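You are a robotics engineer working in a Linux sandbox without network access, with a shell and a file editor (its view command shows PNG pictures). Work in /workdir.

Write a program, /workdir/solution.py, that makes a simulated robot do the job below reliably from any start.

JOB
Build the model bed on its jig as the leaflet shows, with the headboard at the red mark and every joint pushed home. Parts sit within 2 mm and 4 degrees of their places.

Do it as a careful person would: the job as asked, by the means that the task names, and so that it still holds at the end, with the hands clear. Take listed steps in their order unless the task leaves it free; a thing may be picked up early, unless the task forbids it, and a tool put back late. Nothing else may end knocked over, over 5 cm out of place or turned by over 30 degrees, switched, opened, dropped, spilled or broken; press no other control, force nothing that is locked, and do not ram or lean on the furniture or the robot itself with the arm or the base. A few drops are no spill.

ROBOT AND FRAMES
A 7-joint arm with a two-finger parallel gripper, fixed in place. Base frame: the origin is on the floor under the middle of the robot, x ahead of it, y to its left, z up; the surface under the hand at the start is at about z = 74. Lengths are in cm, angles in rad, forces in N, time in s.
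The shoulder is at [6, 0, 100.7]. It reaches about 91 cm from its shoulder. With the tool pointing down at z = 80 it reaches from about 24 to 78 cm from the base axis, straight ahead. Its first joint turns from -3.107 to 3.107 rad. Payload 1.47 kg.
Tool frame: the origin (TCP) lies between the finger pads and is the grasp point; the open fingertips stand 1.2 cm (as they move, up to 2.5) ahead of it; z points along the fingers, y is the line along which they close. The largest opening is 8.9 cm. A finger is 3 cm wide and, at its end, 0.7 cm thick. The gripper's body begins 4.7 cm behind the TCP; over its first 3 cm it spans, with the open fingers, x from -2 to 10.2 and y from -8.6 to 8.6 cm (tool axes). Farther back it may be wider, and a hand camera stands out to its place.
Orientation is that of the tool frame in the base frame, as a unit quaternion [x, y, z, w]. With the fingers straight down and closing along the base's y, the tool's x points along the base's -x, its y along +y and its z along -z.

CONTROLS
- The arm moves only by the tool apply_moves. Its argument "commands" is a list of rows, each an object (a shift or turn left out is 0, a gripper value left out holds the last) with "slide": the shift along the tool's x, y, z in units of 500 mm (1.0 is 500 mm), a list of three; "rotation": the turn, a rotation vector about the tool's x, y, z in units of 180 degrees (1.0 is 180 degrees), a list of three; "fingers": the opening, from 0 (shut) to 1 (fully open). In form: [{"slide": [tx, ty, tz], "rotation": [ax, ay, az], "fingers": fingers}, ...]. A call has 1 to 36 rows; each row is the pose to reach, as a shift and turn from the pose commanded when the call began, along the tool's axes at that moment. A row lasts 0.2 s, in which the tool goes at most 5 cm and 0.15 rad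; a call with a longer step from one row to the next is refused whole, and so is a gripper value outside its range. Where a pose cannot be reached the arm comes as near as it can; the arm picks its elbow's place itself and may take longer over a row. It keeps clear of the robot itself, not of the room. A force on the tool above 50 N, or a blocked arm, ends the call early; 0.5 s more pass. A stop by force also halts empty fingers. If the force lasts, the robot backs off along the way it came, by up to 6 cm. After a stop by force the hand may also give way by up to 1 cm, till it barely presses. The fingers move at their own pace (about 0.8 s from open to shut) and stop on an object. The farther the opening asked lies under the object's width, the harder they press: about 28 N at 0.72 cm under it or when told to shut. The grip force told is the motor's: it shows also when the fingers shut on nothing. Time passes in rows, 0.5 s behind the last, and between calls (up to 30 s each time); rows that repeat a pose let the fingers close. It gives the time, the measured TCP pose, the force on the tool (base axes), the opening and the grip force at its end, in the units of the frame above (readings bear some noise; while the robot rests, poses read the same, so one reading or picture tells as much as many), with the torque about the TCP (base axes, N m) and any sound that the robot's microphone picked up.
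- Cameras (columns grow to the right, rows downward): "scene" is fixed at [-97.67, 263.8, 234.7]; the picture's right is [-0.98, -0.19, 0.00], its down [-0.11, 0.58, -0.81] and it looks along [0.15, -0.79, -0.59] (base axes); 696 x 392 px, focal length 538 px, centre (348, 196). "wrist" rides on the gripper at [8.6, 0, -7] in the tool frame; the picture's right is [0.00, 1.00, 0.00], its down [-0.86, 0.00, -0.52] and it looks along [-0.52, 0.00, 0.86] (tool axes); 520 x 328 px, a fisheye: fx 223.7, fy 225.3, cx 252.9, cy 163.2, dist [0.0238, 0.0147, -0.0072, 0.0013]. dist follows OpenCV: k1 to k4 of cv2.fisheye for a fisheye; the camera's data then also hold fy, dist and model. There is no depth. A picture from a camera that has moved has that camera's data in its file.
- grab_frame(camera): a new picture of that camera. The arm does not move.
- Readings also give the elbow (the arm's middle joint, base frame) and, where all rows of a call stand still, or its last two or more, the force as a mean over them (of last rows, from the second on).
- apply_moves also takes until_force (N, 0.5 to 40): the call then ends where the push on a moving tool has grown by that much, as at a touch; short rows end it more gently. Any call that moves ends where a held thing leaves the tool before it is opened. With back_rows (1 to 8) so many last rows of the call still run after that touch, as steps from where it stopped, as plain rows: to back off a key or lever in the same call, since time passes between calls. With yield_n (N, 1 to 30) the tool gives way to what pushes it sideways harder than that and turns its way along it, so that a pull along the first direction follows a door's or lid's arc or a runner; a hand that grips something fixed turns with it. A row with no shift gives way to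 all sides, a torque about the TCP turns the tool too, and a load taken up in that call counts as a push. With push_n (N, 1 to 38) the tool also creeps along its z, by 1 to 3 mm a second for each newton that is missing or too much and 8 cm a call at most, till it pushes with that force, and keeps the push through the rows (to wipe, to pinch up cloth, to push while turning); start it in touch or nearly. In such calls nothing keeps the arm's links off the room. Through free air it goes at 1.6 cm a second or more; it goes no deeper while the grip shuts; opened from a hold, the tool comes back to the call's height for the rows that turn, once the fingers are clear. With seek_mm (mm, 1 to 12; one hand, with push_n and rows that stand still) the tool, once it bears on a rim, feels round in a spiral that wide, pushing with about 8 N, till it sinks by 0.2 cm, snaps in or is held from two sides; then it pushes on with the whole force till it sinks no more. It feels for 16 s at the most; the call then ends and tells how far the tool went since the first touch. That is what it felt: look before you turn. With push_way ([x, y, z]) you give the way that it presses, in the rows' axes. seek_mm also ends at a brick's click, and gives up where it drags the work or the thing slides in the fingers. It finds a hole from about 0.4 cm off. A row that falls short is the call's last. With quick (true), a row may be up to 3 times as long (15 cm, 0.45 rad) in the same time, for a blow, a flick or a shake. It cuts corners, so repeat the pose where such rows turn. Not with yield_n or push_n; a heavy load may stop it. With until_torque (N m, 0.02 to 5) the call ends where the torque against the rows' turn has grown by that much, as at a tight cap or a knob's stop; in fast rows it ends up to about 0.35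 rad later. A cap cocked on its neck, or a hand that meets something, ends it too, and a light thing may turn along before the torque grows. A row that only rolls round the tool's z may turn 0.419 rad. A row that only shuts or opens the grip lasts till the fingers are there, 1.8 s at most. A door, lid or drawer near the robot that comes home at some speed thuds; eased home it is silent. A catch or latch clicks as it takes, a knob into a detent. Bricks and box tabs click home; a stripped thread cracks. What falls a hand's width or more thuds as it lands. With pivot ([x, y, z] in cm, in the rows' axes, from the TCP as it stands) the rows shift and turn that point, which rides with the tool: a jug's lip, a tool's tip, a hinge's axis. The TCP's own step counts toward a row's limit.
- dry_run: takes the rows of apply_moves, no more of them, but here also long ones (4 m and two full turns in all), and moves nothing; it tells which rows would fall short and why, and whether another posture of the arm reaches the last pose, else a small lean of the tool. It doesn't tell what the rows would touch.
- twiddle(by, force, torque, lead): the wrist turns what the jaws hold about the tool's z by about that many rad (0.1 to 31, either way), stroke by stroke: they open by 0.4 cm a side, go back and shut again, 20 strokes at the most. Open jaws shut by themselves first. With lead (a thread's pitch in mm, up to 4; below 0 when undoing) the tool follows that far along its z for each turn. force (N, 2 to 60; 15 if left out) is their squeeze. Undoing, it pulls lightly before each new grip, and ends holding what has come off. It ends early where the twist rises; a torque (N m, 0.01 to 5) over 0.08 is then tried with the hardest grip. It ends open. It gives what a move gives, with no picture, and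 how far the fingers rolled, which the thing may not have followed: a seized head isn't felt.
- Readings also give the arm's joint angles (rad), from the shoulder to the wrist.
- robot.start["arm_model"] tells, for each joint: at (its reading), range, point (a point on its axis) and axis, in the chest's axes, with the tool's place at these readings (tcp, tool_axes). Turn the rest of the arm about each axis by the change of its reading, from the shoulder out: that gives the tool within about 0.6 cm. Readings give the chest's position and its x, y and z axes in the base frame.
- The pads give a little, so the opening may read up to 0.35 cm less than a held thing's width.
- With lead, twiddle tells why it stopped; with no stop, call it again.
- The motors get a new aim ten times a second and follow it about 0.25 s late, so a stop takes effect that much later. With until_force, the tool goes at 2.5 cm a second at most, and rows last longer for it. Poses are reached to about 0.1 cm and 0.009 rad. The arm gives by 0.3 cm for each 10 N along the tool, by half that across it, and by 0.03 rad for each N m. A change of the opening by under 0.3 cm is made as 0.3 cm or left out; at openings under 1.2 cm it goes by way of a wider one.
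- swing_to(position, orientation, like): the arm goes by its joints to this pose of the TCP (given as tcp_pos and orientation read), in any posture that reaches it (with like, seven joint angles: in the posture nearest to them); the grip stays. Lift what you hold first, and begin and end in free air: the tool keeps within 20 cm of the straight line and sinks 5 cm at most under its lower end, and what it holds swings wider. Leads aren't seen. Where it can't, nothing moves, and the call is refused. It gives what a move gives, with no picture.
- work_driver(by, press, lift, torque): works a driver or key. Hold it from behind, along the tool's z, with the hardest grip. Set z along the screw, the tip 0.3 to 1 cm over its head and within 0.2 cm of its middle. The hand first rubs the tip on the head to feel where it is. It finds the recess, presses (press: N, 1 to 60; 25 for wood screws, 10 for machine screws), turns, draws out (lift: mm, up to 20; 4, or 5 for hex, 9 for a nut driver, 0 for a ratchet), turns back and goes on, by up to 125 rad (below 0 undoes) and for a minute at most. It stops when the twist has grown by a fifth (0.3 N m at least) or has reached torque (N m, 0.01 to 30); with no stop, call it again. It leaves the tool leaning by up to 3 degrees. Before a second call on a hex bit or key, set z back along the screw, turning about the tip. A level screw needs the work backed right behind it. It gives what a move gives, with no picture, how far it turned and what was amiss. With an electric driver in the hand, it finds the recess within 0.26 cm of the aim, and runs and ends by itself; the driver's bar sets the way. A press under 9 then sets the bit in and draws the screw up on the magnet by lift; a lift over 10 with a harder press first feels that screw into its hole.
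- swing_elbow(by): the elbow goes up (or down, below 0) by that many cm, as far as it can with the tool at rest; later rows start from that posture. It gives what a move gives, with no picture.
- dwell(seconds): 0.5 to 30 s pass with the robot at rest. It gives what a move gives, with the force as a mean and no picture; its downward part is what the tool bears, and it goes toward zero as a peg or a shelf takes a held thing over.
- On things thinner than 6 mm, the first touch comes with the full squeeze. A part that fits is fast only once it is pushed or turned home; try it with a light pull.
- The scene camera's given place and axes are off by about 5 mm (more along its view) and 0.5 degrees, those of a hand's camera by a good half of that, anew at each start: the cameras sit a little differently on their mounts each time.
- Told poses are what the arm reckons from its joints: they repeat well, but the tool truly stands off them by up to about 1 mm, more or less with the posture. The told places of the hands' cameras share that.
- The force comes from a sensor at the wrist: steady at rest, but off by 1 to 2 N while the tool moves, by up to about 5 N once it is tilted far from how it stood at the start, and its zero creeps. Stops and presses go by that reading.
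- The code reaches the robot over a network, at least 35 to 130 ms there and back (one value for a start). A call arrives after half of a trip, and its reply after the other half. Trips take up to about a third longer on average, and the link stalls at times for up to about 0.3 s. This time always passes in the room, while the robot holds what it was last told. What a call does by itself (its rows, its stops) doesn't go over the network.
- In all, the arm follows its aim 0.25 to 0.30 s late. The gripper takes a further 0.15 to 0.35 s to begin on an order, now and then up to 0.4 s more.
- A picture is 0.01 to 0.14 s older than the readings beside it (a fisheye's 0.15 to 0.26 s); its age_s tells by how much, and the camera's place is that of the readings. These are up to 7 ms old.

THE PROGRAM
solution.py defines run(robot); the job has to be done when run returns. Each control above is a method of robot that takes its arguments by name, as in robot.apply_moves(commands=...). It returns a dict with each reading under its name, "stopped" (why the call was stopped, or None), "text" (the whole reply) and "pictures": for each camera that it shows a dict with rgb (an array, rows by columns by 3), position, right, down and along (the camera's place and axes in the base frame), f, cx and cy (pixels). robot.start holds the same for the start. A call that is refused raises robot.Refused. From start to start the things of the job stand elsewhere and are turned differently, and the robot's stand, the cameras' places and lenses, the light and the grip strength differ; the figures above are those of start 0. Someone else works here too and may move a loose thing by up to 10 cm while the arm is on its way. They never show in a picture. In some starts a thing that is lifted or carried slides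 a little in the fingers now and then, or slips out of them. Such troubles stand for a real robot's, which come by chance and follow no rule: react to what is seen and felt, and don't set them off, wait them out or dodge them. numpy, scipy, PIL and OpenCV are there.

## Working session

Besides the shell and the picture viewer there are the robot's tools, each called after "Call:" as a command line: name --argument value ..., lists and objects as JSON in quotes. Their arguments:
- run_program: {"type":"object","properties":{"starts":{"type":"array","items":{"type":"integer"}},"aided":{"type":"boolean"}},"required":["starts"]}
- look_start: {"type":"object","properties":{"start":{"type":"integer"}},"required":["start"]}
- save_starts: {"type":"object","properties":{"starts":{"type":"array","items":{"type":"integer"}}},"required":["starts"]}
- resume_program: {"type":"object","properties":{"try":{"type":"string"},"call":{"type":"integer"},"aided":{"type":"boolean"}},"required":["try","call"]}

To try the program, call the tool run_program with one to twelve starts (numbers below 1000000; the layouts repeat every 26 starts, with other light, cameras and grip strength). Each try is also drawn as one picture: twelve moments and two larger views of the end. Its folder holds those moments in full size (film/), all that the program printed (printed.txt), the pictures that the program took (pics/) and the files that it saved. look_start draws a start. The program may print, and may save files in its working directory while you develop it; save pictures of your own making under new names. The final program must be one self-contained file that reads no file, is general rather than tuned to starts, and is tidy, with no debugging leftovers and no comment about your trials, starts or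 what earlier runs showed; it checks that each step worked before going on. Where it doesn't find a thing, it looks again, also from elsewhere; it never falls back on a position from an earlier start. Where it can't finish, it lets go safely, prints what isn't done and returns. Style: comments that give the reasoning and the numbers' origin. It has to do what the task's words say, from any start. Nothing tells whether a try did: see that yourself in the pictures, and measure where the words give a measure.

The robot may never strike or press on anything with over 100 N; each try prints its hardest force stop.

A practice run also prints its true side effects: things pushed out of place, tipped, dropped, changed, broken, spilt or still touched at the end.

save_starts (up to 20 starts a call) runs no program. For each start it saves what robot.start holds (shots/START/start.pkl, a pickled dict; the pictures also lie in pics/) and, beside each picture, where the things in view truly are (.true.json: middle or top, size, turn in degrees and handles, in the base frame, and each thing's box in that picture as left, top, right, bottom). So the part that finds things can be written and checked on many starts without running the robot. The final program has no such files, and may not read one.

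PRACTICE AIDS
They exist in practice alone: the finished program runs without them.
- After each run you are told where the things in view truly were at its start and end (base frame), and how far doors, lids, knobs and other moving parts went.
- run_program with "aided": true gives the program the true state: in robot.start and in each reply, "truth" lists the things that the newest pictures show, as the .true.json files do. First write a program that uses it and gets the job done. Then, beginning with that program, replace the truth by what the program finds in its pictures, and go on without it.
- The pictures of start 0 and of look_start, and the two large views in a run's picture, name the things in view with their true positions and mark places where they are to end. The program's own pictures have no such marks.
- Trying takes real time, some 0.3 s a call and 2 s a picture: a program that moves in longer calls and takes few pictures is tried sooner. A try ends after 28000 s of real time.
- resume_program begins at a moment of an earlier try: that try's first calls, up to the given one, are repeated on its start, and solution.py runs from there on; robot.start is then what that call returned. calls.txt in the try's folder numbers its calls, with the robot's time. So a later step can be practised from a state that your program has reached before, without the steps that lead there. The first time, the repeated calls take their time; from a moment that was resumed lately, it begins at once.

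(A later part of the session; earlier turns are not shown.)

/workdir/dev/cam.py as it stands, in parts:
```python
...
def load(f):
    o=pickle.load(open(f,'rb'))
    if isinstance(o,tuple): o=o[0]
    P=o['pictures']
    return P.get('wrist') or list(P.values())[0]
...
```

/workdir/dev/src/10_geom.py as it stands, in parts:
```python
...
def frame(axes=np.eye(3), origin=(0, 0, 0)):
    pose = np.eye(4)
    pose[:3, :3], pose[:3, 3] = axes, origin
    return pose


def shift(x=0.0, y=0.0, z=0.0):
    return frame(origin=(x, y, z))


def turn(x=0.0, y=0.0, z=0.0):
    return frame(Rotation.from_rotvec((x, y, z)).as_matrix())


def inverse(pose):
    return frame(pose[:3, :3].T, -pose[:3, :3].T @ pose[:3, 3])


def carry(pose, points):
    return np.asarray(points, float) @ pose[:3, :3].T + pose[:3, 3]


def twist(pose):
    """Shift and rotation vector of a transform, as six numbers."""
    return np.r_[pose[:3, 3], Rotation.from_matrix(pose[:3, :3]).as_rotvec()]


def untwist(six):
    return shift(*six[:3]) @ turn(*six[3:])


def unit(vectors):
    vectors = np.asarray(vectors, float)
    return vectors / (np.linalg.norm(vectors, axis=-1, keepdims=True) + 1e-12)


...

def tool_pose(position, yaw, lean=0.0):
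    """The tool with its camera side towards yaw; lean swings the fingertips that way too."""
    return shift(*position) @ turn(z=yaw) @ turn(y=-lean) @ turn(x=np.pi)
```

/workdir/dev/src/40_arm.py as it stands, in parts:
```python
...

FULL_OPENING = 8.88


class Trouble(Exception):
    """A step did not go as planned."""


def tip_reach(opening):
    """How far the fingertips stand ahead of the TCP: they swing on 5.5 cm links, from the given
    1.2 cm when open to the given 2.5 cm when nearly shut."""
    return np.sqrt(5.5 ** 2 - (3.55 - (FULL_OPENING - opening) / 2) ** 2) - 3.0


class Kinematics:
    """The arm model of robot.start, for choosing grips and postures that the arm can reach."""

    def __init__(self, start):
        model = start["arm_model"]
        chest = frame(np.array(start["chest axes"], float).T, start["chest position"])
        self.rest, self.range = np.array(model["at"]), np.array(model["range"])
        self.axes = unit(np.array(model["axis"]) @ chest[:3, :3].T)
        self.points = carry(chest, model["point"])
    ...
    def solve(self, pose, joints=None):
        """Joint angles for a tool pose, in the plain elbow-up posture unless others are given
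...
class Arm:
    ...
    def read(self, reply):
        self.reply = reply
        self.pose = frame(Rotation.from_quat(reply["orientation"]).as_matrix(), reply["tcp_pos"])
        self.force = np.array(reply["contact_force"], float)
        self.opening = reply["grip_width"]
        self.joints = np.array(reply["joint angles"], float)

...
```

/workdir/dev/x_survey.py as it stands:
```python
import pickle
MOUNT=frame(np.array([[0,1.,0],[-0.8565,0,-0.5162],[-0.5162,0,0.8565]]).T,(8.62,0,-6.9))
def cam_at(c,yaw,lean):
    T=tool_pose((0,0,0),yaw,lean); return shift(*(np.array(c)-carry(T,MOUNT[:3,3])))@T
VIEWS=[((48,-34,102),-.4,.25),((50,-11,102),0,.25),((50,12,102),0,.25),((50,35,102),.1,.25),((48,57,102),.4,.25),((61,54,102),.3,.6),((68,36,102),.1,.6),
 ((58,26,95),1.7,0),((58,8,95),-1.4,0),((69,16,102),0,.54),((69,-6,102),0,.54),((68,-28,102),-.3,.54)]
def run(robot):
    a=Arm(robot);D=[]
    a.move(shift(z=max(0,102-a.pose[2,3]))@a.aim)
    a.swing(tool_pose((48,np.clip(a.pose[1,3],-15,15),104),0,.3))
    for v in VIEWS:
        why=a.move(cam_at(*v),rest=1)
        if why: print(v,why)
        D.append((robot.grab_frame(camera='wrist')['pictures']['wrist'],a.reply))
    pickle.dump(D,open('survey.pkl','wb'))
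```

Call:
run_program --starts '[0,1,2,3,4,5,6,7,8,9]'

```text
start 0: the program ran to its end; ended at 37 s after 27 calls; force stops 0; side effects: none; picture: runs/009_start0/film.png
truly, at the start (base frame, cm): model leg middle [47.2, 35.2, 76.8], turned -20.0 degrees; model leg middle [47.3, 44.5, 76.8], turned -52.0 degrees; model leg middle [41.8, -12.8, 76.8], turned 90.0 degrees; model leg middle [47.2, -8.5, 76.8], turned 21.0 degrees; long side rail middle [42.2, 16.6, 75.3], turned 86.0 degrees; long side rail middle [47.2, 17.1, 75.3], turned -91.0 degrees; foot rail middle [67.6, 0.5, 75.3], turned -174.0 degrees; notched head rail middle [63.5, 36.5, 75.3], turned 177.0 degrees; centre beam middle [57.3, -3.9, 74.7], turned -1.0 degrees; model slat middle [69.8, -7.7, 74.5], turned 4.0 degrees; model slat middle [65.6, -13.5, 74.5], turned -9.0 degrees; model slat middle [66.0, -18.5, 74.5], turned 1.0 degrees; model slat middle [68.6, -22.7, 74.5], turned -6.0 degrees; model slat middle [64.3, 59.9, 74.5], turned 1.0 degrees; forked post middle [41.8, 55.9, 75.0], turned -7.0 degrees; forked post middle [52.8, -19.9, 75.0], turned -1.0 degrees
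truly, at the end (base frame, cm): model leg middle [47.2, 35.2, 76.8], turned -20.0 degrees; model leg middle [47.3, 44.5, 76.8], turned -52.0 degrees; model leg middle [41.8, -12.8, 76.8], turned 90.0 degrees; model leg middle [47.2, -8.5, 76.8], turned 21.0 degrees; long side rail middle [42.2, 16.6, 75.3], turned 86.0 degrees; long side rail middle [47.2, 17.1, 75.3], turned -91.0 degrees; foot rail middle [67.6, 0.5, 75.3], turned -174.0 degrees; notched head rail middle [63.5, 36.5, 75.3], turned 177.0 degrees; centre beam middle [57.3, -3.9, 74.7], turned -1.0 degrees; model slat middle [69.8, -7.7, 74.5], turned 4.0 degrees; model slat middle [65.6, -13.5, 74.5], turned -9.0 degrees; model slat middle [66.0, -18.5, 74.5], turned 1.0 degrees; model slat middle [68.6, -22.7, 74.5], turned -6.0 degrees; model slat middle [64.3, 59.9, 74.5], turned 1.0 degrees; forked post middle [41.8, 55.9, 75.0], turned -7.0 degrees; forked post middle [52.8, -19.9, 75.0], turned -1.0 degrees

start 1: the program ran to its end; ended at 38 s after 27 calls; force stops 0; side effects: none; picture: runs/009_start1/film.png
truly, at the start (base frame, cm): model leg middle [40.3, 42.3, 76.8], turned 160.0 degrees; model leg middle [36.4, 56.6, 76.8], turned -178.0 degrees; model leg middle [37.5, -3.2, 76.8], turned 68.0 degrees; model leg middle [36.3, -15.1, 76.8], turned 165.0 degrees; long side rail middle [38.5, 17.5, 75.3], turned 92.0 degrees; long side rail middle [43.8, 19.6, 75.3], turned -86.0 degrees; foot rail middle [56.1, -0.8, 75.3], turned -6.0 degrees; notched head rail middle [70.1, 36.6, 75.3], turned -4.0 degrees; centre beam middle [57.5, -5.2, 74.7], turned -1.0 degrees; model slat middle [62.8, -10.0, 74.5], turned 3.0 degrees; model slat middle [59.3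, -15.1, 74.5], turned -4.0 degrees; model slat middle [56.4, -22.6, 74.5], turned -1.0 degrees; model slat middle [57.9, -27.6, 74.5], turned -180.0 degrees; model slat middle [66.0, 60.5, 74.5], turned 4.0 degrees; forked post middle [42.8, 52.6, 75.0], turned -8.0 degrees; forked post middle [44.0, -17.2, 75.0], turned -10.0 degrees
truly, at the end (base frame, cm): model leg middle [40.3, 42.3, 76.8], turned 160.0 degrees; model leg middle [36.4, 56.6, 76.8], turned -178.0 degrees; model leg middle [37.5, -3.2, 76.8], turned 68.0 degrees; model leg middle [36.3, -15.1, 76.8], turned 165.0 degrees; long side rail middle [38.5, 17.5, 75.3], turned 92.0 degrees; long side rail middle [43.8, 19.6, 75.3], turned -86.0 degrees; foot rail middle [56.1, -0.8, 75.3], turned -6.0 degrees; notched head rail middle [70.1, 36.6, 75.3], turned -4.0 degrees; centre beam middle [57.5, -5.2, 74.7], turned -1.0 degrees; model slat middle [62.8, -10.0, 74.5], turned 3.0 degrees; model slat middle [59.3, -15.1, 74.5], turned -4.0 degrees; model slat middle [56.4, -22.6, 74.5], turned -1.0 degrees; model slat middle [57.9, -27.6, 74.5], turned -180.0 degrees; model slat middle [66.0, 60.5, 74.5], turned 4.0 degrees; forked post middle [42.8, 52.6, 75.0], turned -8.0 degrees; forked post middle [44.0, -17.2, 75.0], turned -10.0 degrees

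start 2: the program ran to its end; ended at 39 s after 27 calls; force stops 0; side effects: none; picture: runs/009_start2/film.png
truly, at the start (base frame, cm): model leg middle [44.2, 35.5, 76.8], turned -72.0 degrees; model leg middle [40.6, 42.5, 76.8], turned -61.0 degrees; model leg middle [42.6, -19.9, 76.8], turned -158.0 degrees; model leg middle [47.2, -8.7, 76.8], turned 154.0 degrees; long side rail middle [41.2, 9.7, 75.3], turned -97.0 degrees; long side rail middle [48.8, 21.8, 75.3], turned 91.0 degrees; foot rail middle [62.8, -6.6, 75.3], turned -3.0 degrees; notched head rail middle [65.3, 31.4, 75.3], turned -179.0 degrees; centre beam middle [65.3, -10.6, 74.7], turned 3.0 degrees; model slat middle [67.0, -14.5, 74.5], turned -1.0 degrees; model slat middle [73.4, -20.2, 74.5], turned -5.0 degrees; model slat middle [66.3, -25.3, 74.5], turned -1.0 degrees; model slat middle [67.5, -29.9, 74.5], turned 6.0 degrees; model slat middle [70.1, 55.9, 74.5], turned 2.0 degrees; forked post middle [48.6, 46.6, 75.0], turned 14.0 degrees; forked post middle [50.3, -20.0, 75.0], turned -18.0 degrees
truly, at the end (base frame, cm): model leg middle [44.2, 35.5, 76.8], turned -72.0 degrees; model leg middle [40.6, 42.5, 76.8], turned -61.0 degrees; model leg middle [42.6, -19.9, 76.8], turned -158.0 degrees; model leg middle [47.2, -8.7, 76.8], turned 154.0 degrees; long side rail middle [41.2, 9.7, 75.3], turned -97.0 degrees; long side rail middle [48.8, 21.8, 75.3], turned 91.0 degrees; foot rail middle [62.8, -6.6, 75.3], turned -3.0 degrees; notched head rail middle [65.3, 31.4, 75.3], turned -179.0 degrees; centre beam middle [65.3, -10.6, 74.7], turned 3.0 degrees; model slat middle [67.0, -14.5, 74.5], turned -1.0 degrees; model slat middle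 [73.4, -20.2, 74.5], turned -5.0 degrees; model slat middle [66.3, -25.3, 74.5], turned -1.0 degrees; model slat middle [67.5, -29.9, 74.5], turned 6.0 degrees; model slat middle [70.1, 55.9, 74.5], turned 2.0 degrees; forked post middle [48.6, 46.6, 75.0], turned 14.0 degrees; forked post middle [50.3, -20.0, 75.0], turned -18.0 degrees

start 3: the program ran to its end; ended at 37 s after 27 calls; force stops 0; side effects: none; picture: runs/009_start3/film.png
truly, at the start (base frame, cm): model leg middle [40.5, 48.9, 76.8], turned 18.0 degrees; model leg middle [41.9, 57.9, 76.8], turned -22.0 degrees; model leg middle [48.8, -0.2, 76.8], turned 123.0 degrees; model leg middle [46.8, -6.0, 76.8], turned -171.0 degrees; long side rail middle [41.7, 24.3, 75.3], turned 93.0 degrees; long side rail middle [46.2, 18.2, 75.3], turned -87.0 degrees; foot rail middle [64.3, -0.3, 75.3], turned -3.0 degrees; notched head rail middle [60.9, 36.1, 75.3], turned 177.0 degrees; centre beam middle [63.7, -6.5, 74.7], turned -1.0 degrees; model slat middle [67.2, -9.9, 74.5], turned 0.0 degrees; model slat middle [72.8, -15.5, 74.5], turned -3.0 degrees; model slat middle [70.5, -20.1, 74.5], turned -1.0 degrees; model slat middle [77.2, -25.0, 74.5], turned 9.0 degrees; model slat middle [64.5, 60.9, 74.5], turned -179.0 degrees; forked post middle [48.0, 57.4, 75.0], turned -10.0 degrees; forked post middle [44.7, -18.9, 75.0], turned -10.0 degrees
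truly, at the end (base frame, cm): model leg middle [40.5, 48.9, 76.8], turned 18.0 degrees; model leg middle [41.9, 57.9, 76.8], turned -22.0 degrees; model leg middle [48.8, -0.2, 76.8], turned 123.0 degrees; model leg middle [46.8, -6.0, 76.8], turned -171.0 degrees; long side rail middle [41.7, 24.3, 75.3], turned 93.0 degrees; long side rail middle [46.2, 18.2, 75.3], turned -87.0 degrees; foot rail middle [64.3, -0.3, 75.3], turned -3.0 degrees; notched head rail middle [60.9, 36.1, 75.3], turned 177.0 degrees; centre beam middle [63.7, -6.5, 74.7], turned -1.0 degrees; model slat middle [67.2, -9.9, 74.5], turned 0.0 degrees; model slat middle [72.8, -15.5, 74.5], turned -3.0 degrees; model slat middle [70.5, -20.1, 74.5], turned -1.0 degrees; model slat middle [77.2, -25.0, 74.5], turned 9.0 degrees; model slat middle [64.5, 60.9, 74.5], turned -179.0 degrees; forked post middle [48.0, 57.4, 75.0], turned -10.0 degrees; forked post middle [44.7, -18.9, 75.0], turned -10.0 degrees

start 4: the program ran to its end; ended at 40 s after 27 calls; force stops 0; side effects: none; picture: runs/009_start4/film.png
truly, at the start (base frame, cm): model leg middle [37.3, 47.9, 76.8], turned 174.0 degrees; model leg middle [37.3, 41.9, 76.8], turned 162.0 degrees; model leg middle [32.6, 0.5, 76.8], turned -154.0 degrees; model leg middle [46.7, -14.5, 76.8], turned -161.0 degrees; long side rail middle [35.6, 22.4, 75.3], turned 83.0 degrees; long side rail middle [41.2, 23.5, 75.3], turned 87.0 degrees; foot rail middle [52.1, 2.9, 75.3], turned 0.0 degrees; notched head rail middle [55.8, 41.0, 75.3], turned 171.0 degrees; centre beam middle [51.0, -0.6, 74.7], turned 2.0 degrees; model slat middle [52.7, -5.5, 74.5], turned -2.0 degrees; model slat middle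 [63.6, -13.8, 74.5], turned -13.0 degrees; model slat middle [57.9, -22.4, 74.5], turned -1.0 degrees; model slat middle [54.6, -19.1, 74.5], turned 0.0 degrees; model slat middle [57.4, 66.5, 74.5], turned -6.0 degrees; forked post middle [37.8, 60.8, 75.0], turned -6.0 degrees; forked post middle [34.9, -11.5, 75.0], turned 7.0 degrees
truly, at the end (base frame, cm): model leg middle [37.3, 47.9, 76.8], turned 174.0 degrees; model leg middle [37.3, 41.9, 76.8], turned 162.0 degrees; model leg middle [32.6, 0.5, 76.8], turned -154.0 degrees; model leg middle [46.7, -14.5, 76.8], turned -161.0 degrees; long side rail middle [35.6, 22.4, 75.3], turned 83.0 degrees; long side rail middle [41.2, 23.5, 75.3], turned 87.0 degrees; foot rail middle [52.1, 2.9, 75.3], turned 0.0 degrees; notched head rail middle [55.8, 41.0, 75.3], turned 171.0 degrees; centre beam middle [51.0, -0.6, 74.7], turned 2.0 degrees; model slat middle [52.7, -5.5, 74.5], turned -2.0 degrees; model slat middle [63.6, -13.8, 74.5], turned -13.0 degrees; model slat middle [57.9, -22.4, 74.5], turned -1.0 degrees; model slat middle [54.6, -19.1, 74.5], turned 0.0 degrees; model slat middle [57.4, 66.5, 74.5], turned -6.0 degrees; forked post middle [37.8, 60.8, 75.0], turned -6.0 degrees; forked post middle [34.9, -11.5, 75.0], turned 7.0 degrees

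start 5: the program ran to its end; ended at 37 s after 27 calls; force stops 0; side effects: none; picture: runs/009_start5/film.png
truly, at the start (base frame, cm): model leg middle [52.3, 29.1, 76.8], turned -99.0 degrees; model leg middle [46.3, 36.9, 76.8], turned 98.0 degrees; model leg middle [52.6, -16.1, 76.8], turned -115.0 degrees; model leg middle [46.1, -10.0, 76.8], turned 45.0 degrees; long side rail middle [46.5, 10.2, 75.3], turned -90.0 degrees; long side rail middle [53.6, 5.8, 75.3], turned -92.0 degrees; foot rail middle [70.1, -9.9, 75.3], turned 2.0 degrees; notched head rail middle [68.0, 26.2, 75.3], turned -179.0 degrees; centre beam middle [68.6, -14.7, 74.7], turned 4.0 degrees; model slat middle [75.9, -20.0, 74.5], turned 5.0 degrees; model slat middle [67.9, -24.2, 74.5], turned 2.0 degrees; model slat middle [79.3, -32.6, 74.5], turned -90.0 degrees; model slat middle [64.1, -35.0, 74.5], turned 2.0 degrees; model slat middle [71.8, 51.1, 74.5], turned 9.0 degrees; forked post middle [50.0, 47.0, 75.0], turned -3.0 degrees; forked post middle [52.3, -25.3, 75.0], turned 34.0 degrees
truly, at the end (base frame, cm): model leg middle [52.3, 29.1, 76.8], turned -99.0 degrees; model leg middle [46.3, 36.9, 76.8], turned 98.0 degrees; model leg middle [52.6, -16.1, 76.8], turned -115.0 degrees; model leg middle [46.1, -10.0, 76.8], turned 45.0 degrees; long side rail middle [46.5, 10.2, 75.3], turned -90.0 degrees; long side rail middle [53.6, 5.8, 75.3], turned -92.0 degrees; foot rail middle [70.1, -9.9, 75.3], turned 2.0 degrees; notched head rail middle [68.0, 26.2, 75.3], turned -179.0 degrees; centre beam middle [68.6, -14.7, 74.7], turned 4.0 degrees; model slat middle [75.9, -20.0, 74.5], turned 5.0 degrees; model slat middle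 [67.9, -24.2, 74.5], turned 2.0 degrees; model slat middle [79.3, -32.6, 74.5], turned -90.0 degrees; model slat middle [64.1, -35.0, 74.5], turned 2.0 degrees; model slat middle [71.8, 51.1, 74.5], turned 9.0 degrees; forked post middle [50.0, 47.0, 75.0], turned -3.0 degrees; forked post middle [52.3, -25.3, 75.0], turned 34.0 degrees

start 6: the program ran to its end; ended at 37 s after 27 calls; force stops 0; side effects: none; picture: runs/009_start6/film.png
truly, at the start (base frame, cm): model leg middle [38.4, 44.6, 76.8], turned 7.0 degrees; model leg middle [32.5, 51.6, 76.8], turned -131.0 degrees; model leg middle [41.9, -2.4, 76.8], turned 167.0 degrees; model leg middle [33.3, -0.4, 76.8], turned -148.0 degrees; long side rail middle [31.2, 24.8, 75.3], turned -86.0 degrees; long side rail middle [38.1, 22.1, 75.3], turned -85.0 degrees; foot rail middle [55.4, 3.6, 75.3], turned 4.0 degrees; notched head rail middle [56.0, 41.1, 75.3], turned 172.0 degrees; centre beam middle [58.1, -1.6, 74.7], turned 1.0 degrees; model slat middle [55.0, -5.8, 74.5], turned -7.0 degrees; model slat middle [55.6, -10.6, 74.5], turned 179.0 degrees; model slat middle [35.1, -17.0, 74.5], turned -89.0 degrees; model slat middle [74.5, -14.1, 74.5], turned 42.0 degrees; model slat middle [58.9, 66.4, 74.5], turned -4.0 degrees; forked post middle [37.7, 56.0, 75.0], turned 0.0 degrees; forked post middle [40.5, -16.6, 75.0], turned 5.0 degrees
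truly, at the end (base frame, cm): model leg middle [38.4, 44.6, 76.8], turned 7.0 degrees; model leg middle [32.5, 51.6, 76.8], turned -131.0 degrees; model leg middle [41.9, -2.4, 76.8], turned 167.0 degrees; model leg middle [33.3, -0.4, 76.8], turned -148.0 degrees; long side rail middle [31.2, 24.8, 75.3], turned -86.0 degrees; long side rail middle [38.1, 22.1, 75.3], turned -85.0 degrees; foot rail middle [55.4, 3.6, 75.3], turned 4.0 degrees; notched head rail middle [56.0, 41.1, 75.3], turned 172.0 degrees; centre beam middle [58.1, -1.6, 74.7], turned 1.0 degrees; model slat middle [55.0, -5.8, 74.5], turned -7.0 degrees; model slat middle [55.6, -10.6, 74.5], turned 179.0 degrees; model slat middle [35.1, -17.0, 74.5], turned -89.0 degrees; model slat middle [74.5, -14.1, 74.5], turned 42.0 degrees; model slat middle [58.9, 66.4, 74.5], turned -4.0 degrees; forked post middle [37.7, 56.0, 75.0], turned 0.0 degrees; forked post middle [40.5, -16.6, 75.0], turned 5.0 degrees

start 7: the program ran to its end; ended at 38 s after 27 calls; force stops 0; side effects: none; picture: runs/009_start7/film.png
truly, at the start (base frame, cm): model leg middle [43.8, 37.7, 76.8], turned 74.0 degrees; model leg middle [42.2, 54.9, 76.8], turned 128.0 degrees; model leg middle [42.9, -20.3, 76.8], turned -153.0 degrees; model leg middle [44.0, -9.6, 76.8], turned 81.0 degrees; long side rail middle [43.8, 9.3, 75.3], turned 79.0 degrees; long side rail middle [50.6, 9.6, 75.3], turned -92.0 degrees; foot rail middle [75.6, -6.4, 75.3], turned 6.0 degrees; notched head rail middle [62.6, 32.4, 75.3], turned -179.0 degrees; centre beam middle [61.6, -11.0, 74.7], turned 2.0 degrees; model slat middle [65.5, -16.0, 74.5], turned 1.0 degrees; model slat middle [64.5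, -20.1, 74.5], turned -1.0 degrees; model slat middle [61.8, -24.2, 74.5], turned 5.0 degrees; model slat middle [65.0, -30.0, 74.5], turned -12.0 degrees; model slat middle [67.9, 56.2, 74.5], turned -4.0 degrees; forked post middle [48.3, 49.6, 75.0], turned 1.0 degrees; forked post middle [49.2, -25.6, 75.0], turned -7.0 degrees
truly, at the end (base frame, cm): model leg middle [43.8, 37.7, 76.8], turned 74.0 degrees; model leg middle [42.9, -20.3, 76.8], turned -153.0 degrees; model leg middle [44.0, -9.6, 76.8], turned 81.0 degrees; long side rail middle [43.8, 9.3, 75.3], turned 79.0 degrees; long side rail middle [50.6, 9.6, 75.3], turned -92.0 degrees; foot rail middle [75.6, -6.4, 75.3], turned 6.0 degrees; notched head rail middle [62.6, 32.4, 75.3], turned -179.0 degrees; centre beam middle [61.6, -11.0, 74.7], turned 2.0 degrees; model slat middle [65.5, -16.0, 74.5], turned 1.0 degrees; model slat middle [64.5, -20.1, 74.5], turned -1.0 degrees; model slat middle [61.8, -24.2, 74.5], turned 5.0 degrees; model slat middle [65.0, -30.0, 74.5], turned -12.0 degrees; forked post middle [49.2, -25.6, 75.0], turned -7.0 degrees; cherry plank middle [63.7, 35.6, 75.2], turned 0.0 degrees; dark plank middle [62.1, 39.1, 75.2], turned -4.0 degrees; cherry plank middle [62.7, 43.6, 75.2], turned 2.0 degrees

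start 8: the program ran to its end; ended at 38 s after 27 calls; force stops 0; side effects: none; picture: runs/009_start8/film.png
truly, at the start (base frame, cm): model leg middle [42.2, 45.9, 76.8], turned 141.0 degrees; model leg middle [43.2, 28.3, 76.8], turned 20.0 degrees; model leg middle [55.3, -38.0, 76.8], turned 151.0 degrees; model leg middle [54.8, -30.7, 76.8], turned -154.0 degrees; long side rail middle [41.2, -0.1, 75.3], turned 87.0 degrees; long side rail middle [49.2, 9.7, 75.3], turned -92.0 degrees; foot rail middle [66.9, -14.5, 75.3], turned 9.0 degrees; notched head rail middle [65.0, 20.5, 75.3], turned 178.0 degrees; centre beam middle [52.2, -21.0, 74.7], turned -2.0 degrees; model slat middle [61.6, -25.1, 74.5], turned -2.0 degrees; model slat middle [74.6, -30.6, 74.5], turned 180.0 degrees; model slat middle [69.3, -38.2, 74.5], turned -150.0 degrees; model slat middle [50.4, -43.8, 74.5], turned -6.0 degrees; model slat middle [69.8, 46.6, 74.5], turned 3.0 degrees; forked post middle [48.7, 39.5, 75.0], turned -2.0 degrees; forked post middle [45.6, -33.1, 75.0], turned 22.0 degrees
truly, at the end (base frame, cm): model leg middle [42.2, 45.9, 76.8], turned 141.0 degrees; model leg middle [43.2, 28.3, 76.8], turned 20.0 degrees; model leg middle [55.3, -38.0, 76.8], turned 151.0 degrees; model leg middle [54.8, -30.7, 76.8], turned -154.0 degrees; long side rail middle [41.2, -0.1, 75.3], turned 87.0 degrees; long side rail middle [49.2, 9.7, 75.3], turned -92.0 degrees; foot rail middle [66.9, -14.5, 75.3], turned 9.0 degrees; notched head rail middle [65.0, 20.5, 75.3], turned 178.0 degrees; centre beam middle [52.2, -21.0, 74.7], turned -2.0 degrees; model slat middle [61.6, -25.1, 74.5], turned -2.0 degrees; model slat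 middle [74.6, -30.6, 74.5], turned 180.0 degrees; model slat middle [69.3, -38.2, 74.5], turned -150.0 degrees; model slat middle [50.4, -43.8, 74.5], turned -6.0 degrees; model slat middle [69.8, 46.6, 74.5], turned 3.0 degrees; forked post middle [48.7, 39.5, 75.0], turned -2.0 degrees; forked post middle [45.6, -33.1, 75.0], turned 22.0 degrees

start 9: the program ran to its end; ended at 41 s after 27 calls; force stops 0; side effects: none; picture: runs/009_start9/film.png
truly, at the start (base frame, cm): model leg middle [42.5, 23.0, 76.8], turned 180.0 degrees; model leg middle [41.1, 29.7, 76.8], turned -100.0 degrees; model leg middle [38.1, -25.0, 76.8], turned 153.0 degrees; model leg middle [37.3, -37.4, 76.8], turned 174.0 degrees; long side rail middle [36.7, 8.8, 75.3], turned 95.0 degrees; long side rail middle [42.6, -3.0, 75.3], turned -88.0 degrees; foot rail middle [56.8, -16.3, 75.3], turned -3.0 degrees; notched head rail middle [58.0, 21.0, 75.3], turned 178.0 degrees; centre beam middle [59.2, -20.4, 74.7], turned 0.0 degrees; model slat middle [72.7, -25.5, 74.5], turned 6.0 degrees; model slat middle [69.1, -33.2, 74.5], turned 7.0 degrees; model slat middle [53.0, -42.8, 74.5], turned -2.0 degrees; model slat middle [58.9, -38.3, 74.5], turned 178.0 degrees; model slat middle [52.3, 44.5, 74.5], turned 4.0 degrees; forked post middle [36.1, 38.9, 75.0], turned -2.0 degrees; forked post middle [44.7, -30.9, 75.0], turned 6.0 degrees
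truly, at the end (base frame, cm): model leg middle [42.5, 23.0, 76.8], turned 180.0 degrees; model leg middle [41.1, 29.7, 76.8], turned -100.0 degrees; model leg middle [38.1, -25.0, 76.8], turned 153.0 degrees; model leg middle [37.3, -37.4, 76.8], turned 174.0 degrees; long side rail middle [36.7, 8.8, 75.3], turned 95.0 degrees; long side rail middle [42.6, -3.0, 75.3], turned -88.0 degrees; foot rail middle [56.8, -16.3, 75.3], turned -3.0 degrees; notched head rail middle [58.0, 21.0, 75.3], turned 178.0 degrees; centre beam middle [59.2, -20.4, 74.7], turned 0.0 degrees; model slat middle [72.7, -25.5, 74.5], turned 6.0 degrees; model slat middle [69.1, -33.2, 74.5], turned 7.0 degrees; model slat middle [53.0, -42.8, 74.5], turned -2.0 degrees; model slat middle [58.9, -38.3, 74.5], turned 178.0 degrees; forked post middle [36.1, 38.9, 75.0], turned -2.0 degrees; forked post middle [44.7, -30.9, 75.0], turned 6.0 degrees; cherry plank middle [62.7, 25.0, 75.2], turned -4.0 degrees
```

```bash
cd /workdir
cat > dev/src/20_parts.py <<'E'
# ----------------------------------------------------------------------------------------------
# The kit. Sizes are measured on the parts. A part's frame has its origin in the middle of its
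# underside as it sits in the bed, x along it and z up; one-sided pockets open towards +y.
# ----------------------------------------------------------------------------------------------

class Shape:
    """A block with rectangular cuts: its solid cells, and points along its edges."""

    SPACING = 0.3

    def __init__(self, wood, size, cuts=(), symmetry=1):
        self.wood, self.size, self.symmetry = wood, np.array(size, float), symmetry
        self.low, self.high = self.size * (-0.5, -0.5, 0), self.size * (0.5, 0.5, 1)
        self.centre = (self.low + self.high) / 2
        cuts = [np.clip(np.array(cut, float).T, self.low, self.high) for cut in cuts]
        planes = [np.unique(np.round([self.low[a], self.high[a], *(v for c in cuts for v in c[:, a])], 4))
                  for a in range(3)]
        middles = np.stack(np.meshgrid(*[(p[1:] + p[:-1]) / 2 for p in planes], indexing="ij"), -1)
        solid = np.ones(middles.shape[:3], bool)
        for low, high in cuts:
            solid &= ~((middles > low) & (middles < high)).all(-1)
        self.cells = self._cells(planes, solid)
        self.points, self.tangents = self._edges(planes, solid)

    @staticmethod
    def _cells(planes, solid):
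        """The solid as few boxes, each grown along x, y and z in turn."""
        left, cells = solid.copy(), []
        while left.any():
            low = np.argwhere(left)[0]
            high = low + 1
            for axis in range(3):
                while high[axis] < solid.shape[axis]:
                    wider = high + np.eye(3, dtype=int)[axis]
                    if not solid[tuple(map(slice, low, wider))].all():
                        break
                    high = wider
            left[tuple(map(slice, low, high))] = False
            cells.append([[planes[a][index[a]] for a in range(3)] for index in (low, high)])
        return np.array(cells)

    def _edges(self, planes, solid):
        """A grid line is an edge where one or three of the four cells round it are solid."""
        points, tangents = [], []
        for a in range(3):
            b, c = (a + 1) % 3, (a + 2) % 3
            grid = np.pad(solid, 1).transpose(a, b, c).astype(int)
            around = grid[:, :-1, :-1] + grid[:, 1:, :-1] + grid[:, :-1, 1:] + grid[:, 1:, 1:]
            for i, j, k in np.argwhere(around % 2):
                start, end = planes[a][i - 1], planes[a][i]
                count = max(1, round((end - start) / self.SPACING))
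                for share in (np.arange(count) + 0.5) / count:
                    points.append(np.roll([start + share * (end - start), planes[b][j], planes[c][k]], a))
                    tangents.append(np.eye(3)[a])
        return np.array(points), np.array(tangents)


def about(middle, width):
    return middle - width / 2, middle + width / 2


THROUGH = (-99, 99)
SLOT = 1.29                 # every slot for a 1.2 cm rail: under half a millimetre of play a side
LEG_X, LEG_Y = 11.5, 8.5    # the legs, from the middle of the jig; x points to the red mark
POST_Y = 5.5
SLAT_PITCH = 3.8
POCKET_FLOOR = 0.8          # above the bench

LAPS = [(about(x, SLOT), THROUGH, (-1, 1.3)) for x in (-LEG_Y, LEG_Y)]
BEAM_POCKET = [(about(0, SLOT), (-0.11, 1), (0.6, 9))]
WAISTS = [(about(x, 2.1), y, THROUGH) for x in (-POST_Y, POST_Y) for y in ((-1, -0.4), (0.4, 1))]
SHAPES = {
    "jig": Shape("pale", (29.6, 22.6, 1.8),
                 [(about(x, 3.3), about(y, 3.3), (POCKET_FLOOR, 9))
                  for x in (-LEG_X, LEG_X) for y in (-LEG_Y, LEG_Y)]),
    "leg": Shape("cherry", (3.2, 3.2, 5.6),
                 [(about(0, SLOT), THROUGH, (3, 9)), (THROUGH, about(0, SLOT), (3, 9))], symmetry=4),
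    "side rail": Shape("cherry", (28.2, 1.2, 2.6),
                       [(about(x, SLOT), THROUGH, (1.3, 9)) for x in (-LEG_X, LEG_X)]
                       + [(about(k * SLAT_PITCH, 1.7), (-0.11, 1), (2, 9)) for k in range(-2, 3)]),
    "foot rail": Shape("cherry", (22.2, 1.2, 2.6), LAPS + BEAM_POCKET),
    "head rail": Shape("cherry", (22.2, 1.2, 2.6), LAPS + BEAM_POCKET
                       + [(about(x, 2.1), THROUGH, (2, 9)) for x in (-POST_Y, POST_Y)]),
    "beam": Shape("pale", (23.1, 1.2, 1.4), symmetry=2),
    "slat": Shape("pale", (17.1, 1.6, 1.0), symmetry=2),
    "post": Shape("cherry", (2.0, 2.4, 11.2),
                  [(THROUGH, about(0, SLOT), (-1, 1.8)), (THROUGH, about(0, 0.88), (3.4, 99))], symmetry=2),
    "cherry plank": Shape("cherry", (20.6, 1.2, 2.4), WAISTS, symmetry=2),
    "dark plank": Shape("dark", (20.6, 1.2, 2.4), WAISTS, symmetry=2),
    "cap": Shape("cherry", (21.6, 3.4, 1.4), symmetry=2),
}


class Thing:
    """One piece of the kit and where it is believed to be."""

    def __init__(self, kind, pose):
        self.kind, self.shape, self.pose = kind, SHAPES[kind], pose

    @property
    def centre(self):
        return carry(self.pose, self.shape.centre)

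    def corners(self):
        return carry(self.pose, corners(self.shape.low, self.shape.high))

    def distance(self, points):
        """From the points to the thing's outer block."""
        local = carry(inverse(self.pose), points)
        return np.linalg.norm(local - np.clip(local, self.shape.low, self.shape.high), axis=-1)

    def hides(self, points, eye):
        """Which of the points it hides from the eye."""
        back = inverse(self.pose)
        start = carry(back, points)
        rate = 1 / (carry(back, eye) - start + 1e-9)

        def inside(low, high, start, rate):
            one, two = (low - start) * rate, (high - start) * rate
            return np.maximum(one, two).min(-1).clip(max=1) - np.minimum(one, two).max(-1).clip(min=0)

        # A sight line has to run through wood for a little way: a point on an edge only grazes it.
        hidden = inside(self.shape.low, self.shape.high, start, rate) > 2e-3
        cells = self.shape.cells
        if len(cells) > 1 and hidden.any():
            depth = inside(cells[:, 0], cells[:, 1], start[hidden, None], rate[hidden, None])
            hidden[hidden] = (depth > 2e-3).any(1)
        return hidden


E
cat > dev/src/30_vision.py <<'E'
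# ----------------------------------------------------------------------------------------------
# Seeing: the wrist camera, and fitting the parts' edges to its pictures
# ----------------------------------------------------------------------------------------------

FULL_OPENING = 8.88


def tip_reach(opening):
    """How far the fingertips stand ahead of the TCP: they swing on 5.5 cm links, from the given
    1.2 cm when open to the given 2.5 cm when nearly shut."""
    return np.sqrt(5.5 ** 2 - (3.55 - (FULL_OPENING - opening) / 2) ** 2) - 3.0


def finger_boxes(opening):
    """Pad, rib, knuckle and links of both fingers, as (low, high) in the tool frame."""
    tip, inner = tip_reach(opening), opening / 2
    boxes = []
    for half_width, thick, first, last in ((1.5, 0.7, 0, 4), (0.7, 1.2, 1.8, 4), (1.9, 2.2, 4, 7)):
        for side in (-1, 1):
            near, far = sorted((side * inner, side * (inner + thick)))
            boxes.append(((-half_width, near, tip - last), (half_width, far, tip - first)))
    return boxes


class Camera:
    """The fisheye and its place on the tool."""

    def __init__(self, picture, tool):
        self.focal = np.array([picture["f"], picture["fy"]])
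        self.middle = np.array([picture["cx"], picture["cy"]])
        self.bend = np.r_[np.array(picture["dist"])[::-1], 1]
        axes = np.array([picture["right"], picture["down"], picture["along"]]).T
        self.told = inverse(tool) @ frame(Rotation.from_matrix(axes).as_matrix(), picture["position"])
        self.mount = self.told.copy()

    def project(self, local):
        radius = np.hypot(local[..., 0], local[..., 1]) + 1e-9
        angle = np.minimum(np.arctan2(radius, local[..., 2]), 1.6)
        scale = angle * np.polyval(self.bend, angle ** 2) / radius
        return local[..., :2] * scale[..., None] * self.focal + self.middle

    def rays(self, pixels):
        flat = (pixels - self.middle) / self.focal
        angle = radius = np.linalg.norm(flat, axis=-1, keepdims=True) + 1e-9
        for _ in range(8):
            angle = radius / np.polyval(self.bend, angle ** 2)
        return np.concatenate([flat / radius * np.sin(angle), np.cos(angle)], -1)


class View:
    """A picture, the tool's pose when it was taken, and which pixels show the room."""

    def __init__(self, camera, rgb, tool, opening):
        self.camera, self.tool, self.image = camera, tool.copy(), rgb.astype(np.float32)
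        self.slack = np.zeros(6)    # fitted error of the tool's reading, in the camera's axes
        blocked = np.zeros(rgb.shape[:2], np.uint8)
        for low, high in finger_boxes(opening):
            outline = camera.project(carry(inverse(camera.mount), corners(low, high)))
            cv2.fillConvexPoly(blocked, cv2.convexHull(np.round(outline).astype(np.int32)), 1)
        rows, columns = np.indices(blocked.shape)
        # The image circle ends 1.13 focal lengths out; links and housing fill the lowest rows.
        across, down = (columns - camera.middle[0]) / camera.focal[0], (rows - camera.middle[1]) / camera.focal[1]
        blocked[(np.hypot(across, down) > 1.12) | (down > 0.58)] = 1
        blocked[(down > 0.4) & (np.abs(across) > opening / 22) & (np.abs(across) < 0.8)] = 1
        blocked[[0, -1]] = blocked[:, [0, -1]] = 1
        self.free = cv2.dilate(blocked, np.ones((7, 7), np.uint8)) == 0

    @property
    def pose(self):
        return self.tool @ self.camera.mount @ untwist(self.slack)

    def pixels(self, points):
        return self.camera.project(carry(inverse(self.pose), points))

    def shows(self, pixels):
        index = np.clip(np.round(pixels).astype(int), 0, np.array(self.free.shape[::-1]) - 1)
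        return self.free[index[..., 1], index[..., 0]]

    def colours(self, pixels, how=cv2.INTER_LINEAR):
        """The picture at a two-dimensional array of pixels."""
        return cv2.remap(self.image, pixels.astype(np.float32), None, how, borderMode=cv2.BORDER_REPLICATE)

    def visible(self, points, scene):
        seen = self.shows(self.pixels(points))
        eye = self.pose[:3, 3]
        for thing in scene:
            if seen.any():
                seen[seen] = ~thing.hides(points[seen], eye)
        return seen

    def edges(self, points, tangents, reach):
        """Look across each edge point, up to reach pixels to both sides, for the colour step that
        is most likely it. Gives the pixels found, their distances and how clear the steps are."""
        pixels = self.pixels(points)
        along = self.pixels(points + 0.01 * tangents) - pixels
        end_on = np.linalg.norm(along, axis=1) < 0.025
        along = unit(along)
        across = along[:, ::-1] * (-1, 1)
        offsets = np.arange(-reach - 1, reach + 1.01, 0.5)
        line = pixels[:, None] + offsets[:, None] * across[:, None]
        profile = sum(self.colours(line + k * along[:, None], cv2.INTER_CUBIC) for k in (-1.2, 0, 1.2)) / 3
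        # Steps count against the local brightness, so that shadow and exposure do not matter.
        steps = np.linalg.norm(profile[:, 2:] - profile[:, :-2], axis=2)
        steps /= np.linalg.norm(profile.mean(1), axis=1, keepdims=True) + 20
        before, peak, after, offsets = steps[:, :-2], steps[:, 1:-1], steps[:, 2:], offsets[2:-2]
        merit = np.where((peak >= before) & (peak > after), peak * np.exp(-0.5 * (offsets / reach) ** 2), 0)
        best = np.arange(len(points)), merit.argmax(1)
        bulge = np.minimum(before[best] - 2 * peak[best] + after[best], -1e-9)
        offset = offsets[best[1]] + np.clip(0.25 * (before[best] - after[best]) / bulge, -0.5, 0.5)
        # Wood grain makes steps of about 0.02 per pixel, a good edge 0.1 or more.
        clarity = np.where((merit[best] > 0.02) & ~end_on, np.minimum(peak[best] / 0.1, 1), 0)
        return pixels + offset[:, None] * across, offset, clarity


class Body:
    """Things that a fit moves as one. The give is how far they may be off (one standard deviation
    for each of three shifts and three turns) about the anchor, along the anchor's axes."""

    def __init__(self, things, give, anchor=None):
        self.things, self.give = things, np.array(give, float)
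        self.anchor = shift(*things[0].centre) if anchor is None else anchor
        self.moved = np.zeros(6)
        self.origins = [thing.pose for thing in things]

    def nudge(self, step):
        self.moved += step
        motion = self.anchor @ untwist(self.moved) @ inverse(self.anchor)
        for thing, origin in zip(self.things, self.origins):
            thing.pose = motion @ origin


def sightings(view, thing, scene):
    """The thing's edge points that the view should show, and their directions."""
    points = carry(thing.pose, thing.shape.points)
    seen = view.visible(points, scene)
    return points[seen], thing.shape.tangents[seen] @ thing.pose[:3, :3].T


def fit(views, bodies, scene, reaches, calibrate=False):
    """Move the bodies till their edges lie on those in the views: one robust Gauss-Newton step
    for each search reach (pixels). With calibrate, the camera's mount and the errors of the
    tool's readings are fitted too. Returns each body's remaining standard deviations."""
    camera = views[0].camera
    give = [body.give for body in bodies]
    if calibrate:
        # The mount is told to about 3 mm and 0.3 degrees; readings differ by some 0.3 mm.
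        give += [(0.4,) * 3 + (0.006,) * 3] + [(0.03,) * 3 + (0.001,) * 3] * len(views)
    stiffness = 1 / np.concatenate(give) ** 2
    mount_index = 6 * len(bodies)
    sighted = {}
    for round_, reach in enumerate(reaches):
        normal, slope = np.diag(stiffness), np.zeros(len(stiffness))
        for v, view in enumerate(views):
            eye = view.pose
            for b, body in enumerate(bodies):
                for thing in body.things:
                    if round_ % 3 == 0:
                        sighted[v, thing] = view.visible(carry(thing.pose, thing.shape.points), scene)
                    seen = sighted[v, thing]
                    if not seen.any():
                        continue
                    points = carry(thing.pose, thing.shape.points[seen])
                    tangents = thing.shape.tangents[seen] @ thing.pose[:3, :3].T
                    found, _, clarity = view.edges(points, tangents, reach)
                    # The miss, in pixels, of each point from the plane through the found edge.
                    sight = points - eye[:3, 3]
                    plane = unit(np.cross(camera.rays(found) @ eye[:3, :3].T, tangents))
                    plane *= camera.focal[0] / np.linalg.norm(sight, axis=1, keepdims=True)
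                    miss = (plane * sight).sum(1)
                    weight = clarity / (1 + (miss / (reach / 4)) ** 2) ** 2
                    axes = body.anchor[:3, :3]
                    rates = [plane @ axes, np.cross(points - body.anchor[:3, 3], plane) @ axes]
                    index = list(range(6 * b, 6 * b + 6))
                    if calibrate:
                        rates += [-plane @ eye[:3, :3], np.cross(plane, sight) @ eye[:3, :3]] * 2
                        index += [*range(mount_index, mount_index + 6),
                                  *range(mount_index + 6 * v + 6, mount_index + 6 * v + 12)]
                    rates = np.hstack(rates)
                    normal[np.ix_(index, index)] += rates.T @ (rates * weight[:, None])
                    slope[index] += rates.T @ (weight * miss)
        state = [body.moved for body in bodies]
        if calibrate:
            state += [twist(inverse(camera.told) @ camera.mount)] + [view.slack for view in views]
        step = -np.linalg.solve(normal, slope + stiffness * np.concatenate(state)).reshape(-1, 6)
        for body, part in zip(bodies, step):
            body.nudge(part)
        if calibrate:
            camera.mount = camera.mount @ untwist(step[len(bodies)])
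            for view, part in zip(views, step[len(bodies) + 1:]):
                view.slack = view.slack + part
    return np.sqrt(np.diag(np.linalg.inv(normal)))[:mount_index].reshape(-1, 6)


E
python3 - <<'E'
s=open('/workdir/dev/src/40_arm.py').read()
a=s.index('FULL_OPENING = 8.88');b=s.index('class Trouble');s=s[:a]+s[b:]
a=s.index('def tip_reach');b=s.index('class Kinematics');s=s[:a]+s[b:]
open('/workdir/dev/src/40_arm.py','w').write(s)
E
cat > dev/common.py <<'E'
import glob,pickle,json,time,sys,os
for f in sorted(glob.glob('/workdir/dev/src/*.py')): exec(compile(open(f).read(),f,'exec'))
np.set_printoptions(precision=3,suppress=True,linewidth=170)
def toolof(r): return frame(Rotation.from_quat(r['orientation']).as_matrix(),r['tcp_pos'])
def load_survey(s):
    D=pickle.load(open(sorted(glob.glob(f'/workdir/runs/*_start{s}/survey.pkl'))[-1],'rb'))
    cam=Camera(D[0][0],toolof(D[0][1]))
    return cam,[View(cam,p['rgb'],toolof(r),r['grip_width']) for p,r in D]
def draw(v,things,scene=None,sc=2,mask=False,col=(255,0,0)):
    im=v.image[...,::-1].clip(0,255).astype(np.uint8).copy()
    if mask: im[~v.free]=im[~v.free]//2+np.array([0,90,0],np.uint8)
    im=cv2.resize(im,None,fx=sc,fy=sc,interpolation=cv2.INTER_CUBIC)
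    for t in things:
        P,_=sightings(v,t,scene or things)
        for u in (v.pixels(P)+.5)*sc-.5: cv2.circle(im,tuple(np.round(u*16).astype(int)),10,col,-1,cv2.LINE_AA,4)
    return im
def sheet(T,n,f='/workdir/dev/a.png'):
    T=list(T)
    while len(T)%n: T.append(T[0]*0)
    cv2.imwrite(f,np.vstack([np.hstack(T[i:i+n]) for i in range(0,len(T),n)]))
E
cat > dev/t.py <<'E'
exec(open('/workdir/dev/common.py').read())
T=[]
for s in (1,5,6,8):
    cam,V=load_survey(s)
    X,Y=np.meshgrid(np.arange(92,24,-.2),np.arange(76,-56,-.2),indexing='ij')
    P=np.stack([X,Y,X*0+74.9],-1);R=[];L=[];W=[]
    for v in V:
        u=v.pixels(P);c=np.log(v.colours(u)+6);d=P-v.pose[:3,3];w=v.shows(u)*np.clip(-unit(d)[...,2]-.6,0,1)
        R.append(np.where(w>0,c[...,0]-c[...,1],np.nan));L.append(c[...,1]);W.append(w**2)
    R=np.array(R);ref=np.nanmedian(R);r=np.nanmin(R,0)-ref;L=np.array(L);W=np.array(W)
    l=(L*W).sum(0)/(W.sum(0)+1e-9)
    print(s,ref)
    T+=[np.nan_to_num(r*500+50).clip(0,255).astype(np.uint8),((l-4)*170).clip(0,255).astype(np.uint8)]
sheet(T,2)
E
python3 dev/t.py 2>&1 | grep -v -i warn
```

```text
  R=np.array(R);ref=np.nanmedian(R);r=np.nanmin(R,0)-ref;L=np.array(L);W=np.array(W)
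1 0.073874
5 0.12564135
6 0.07323837
8 0.070242405
```

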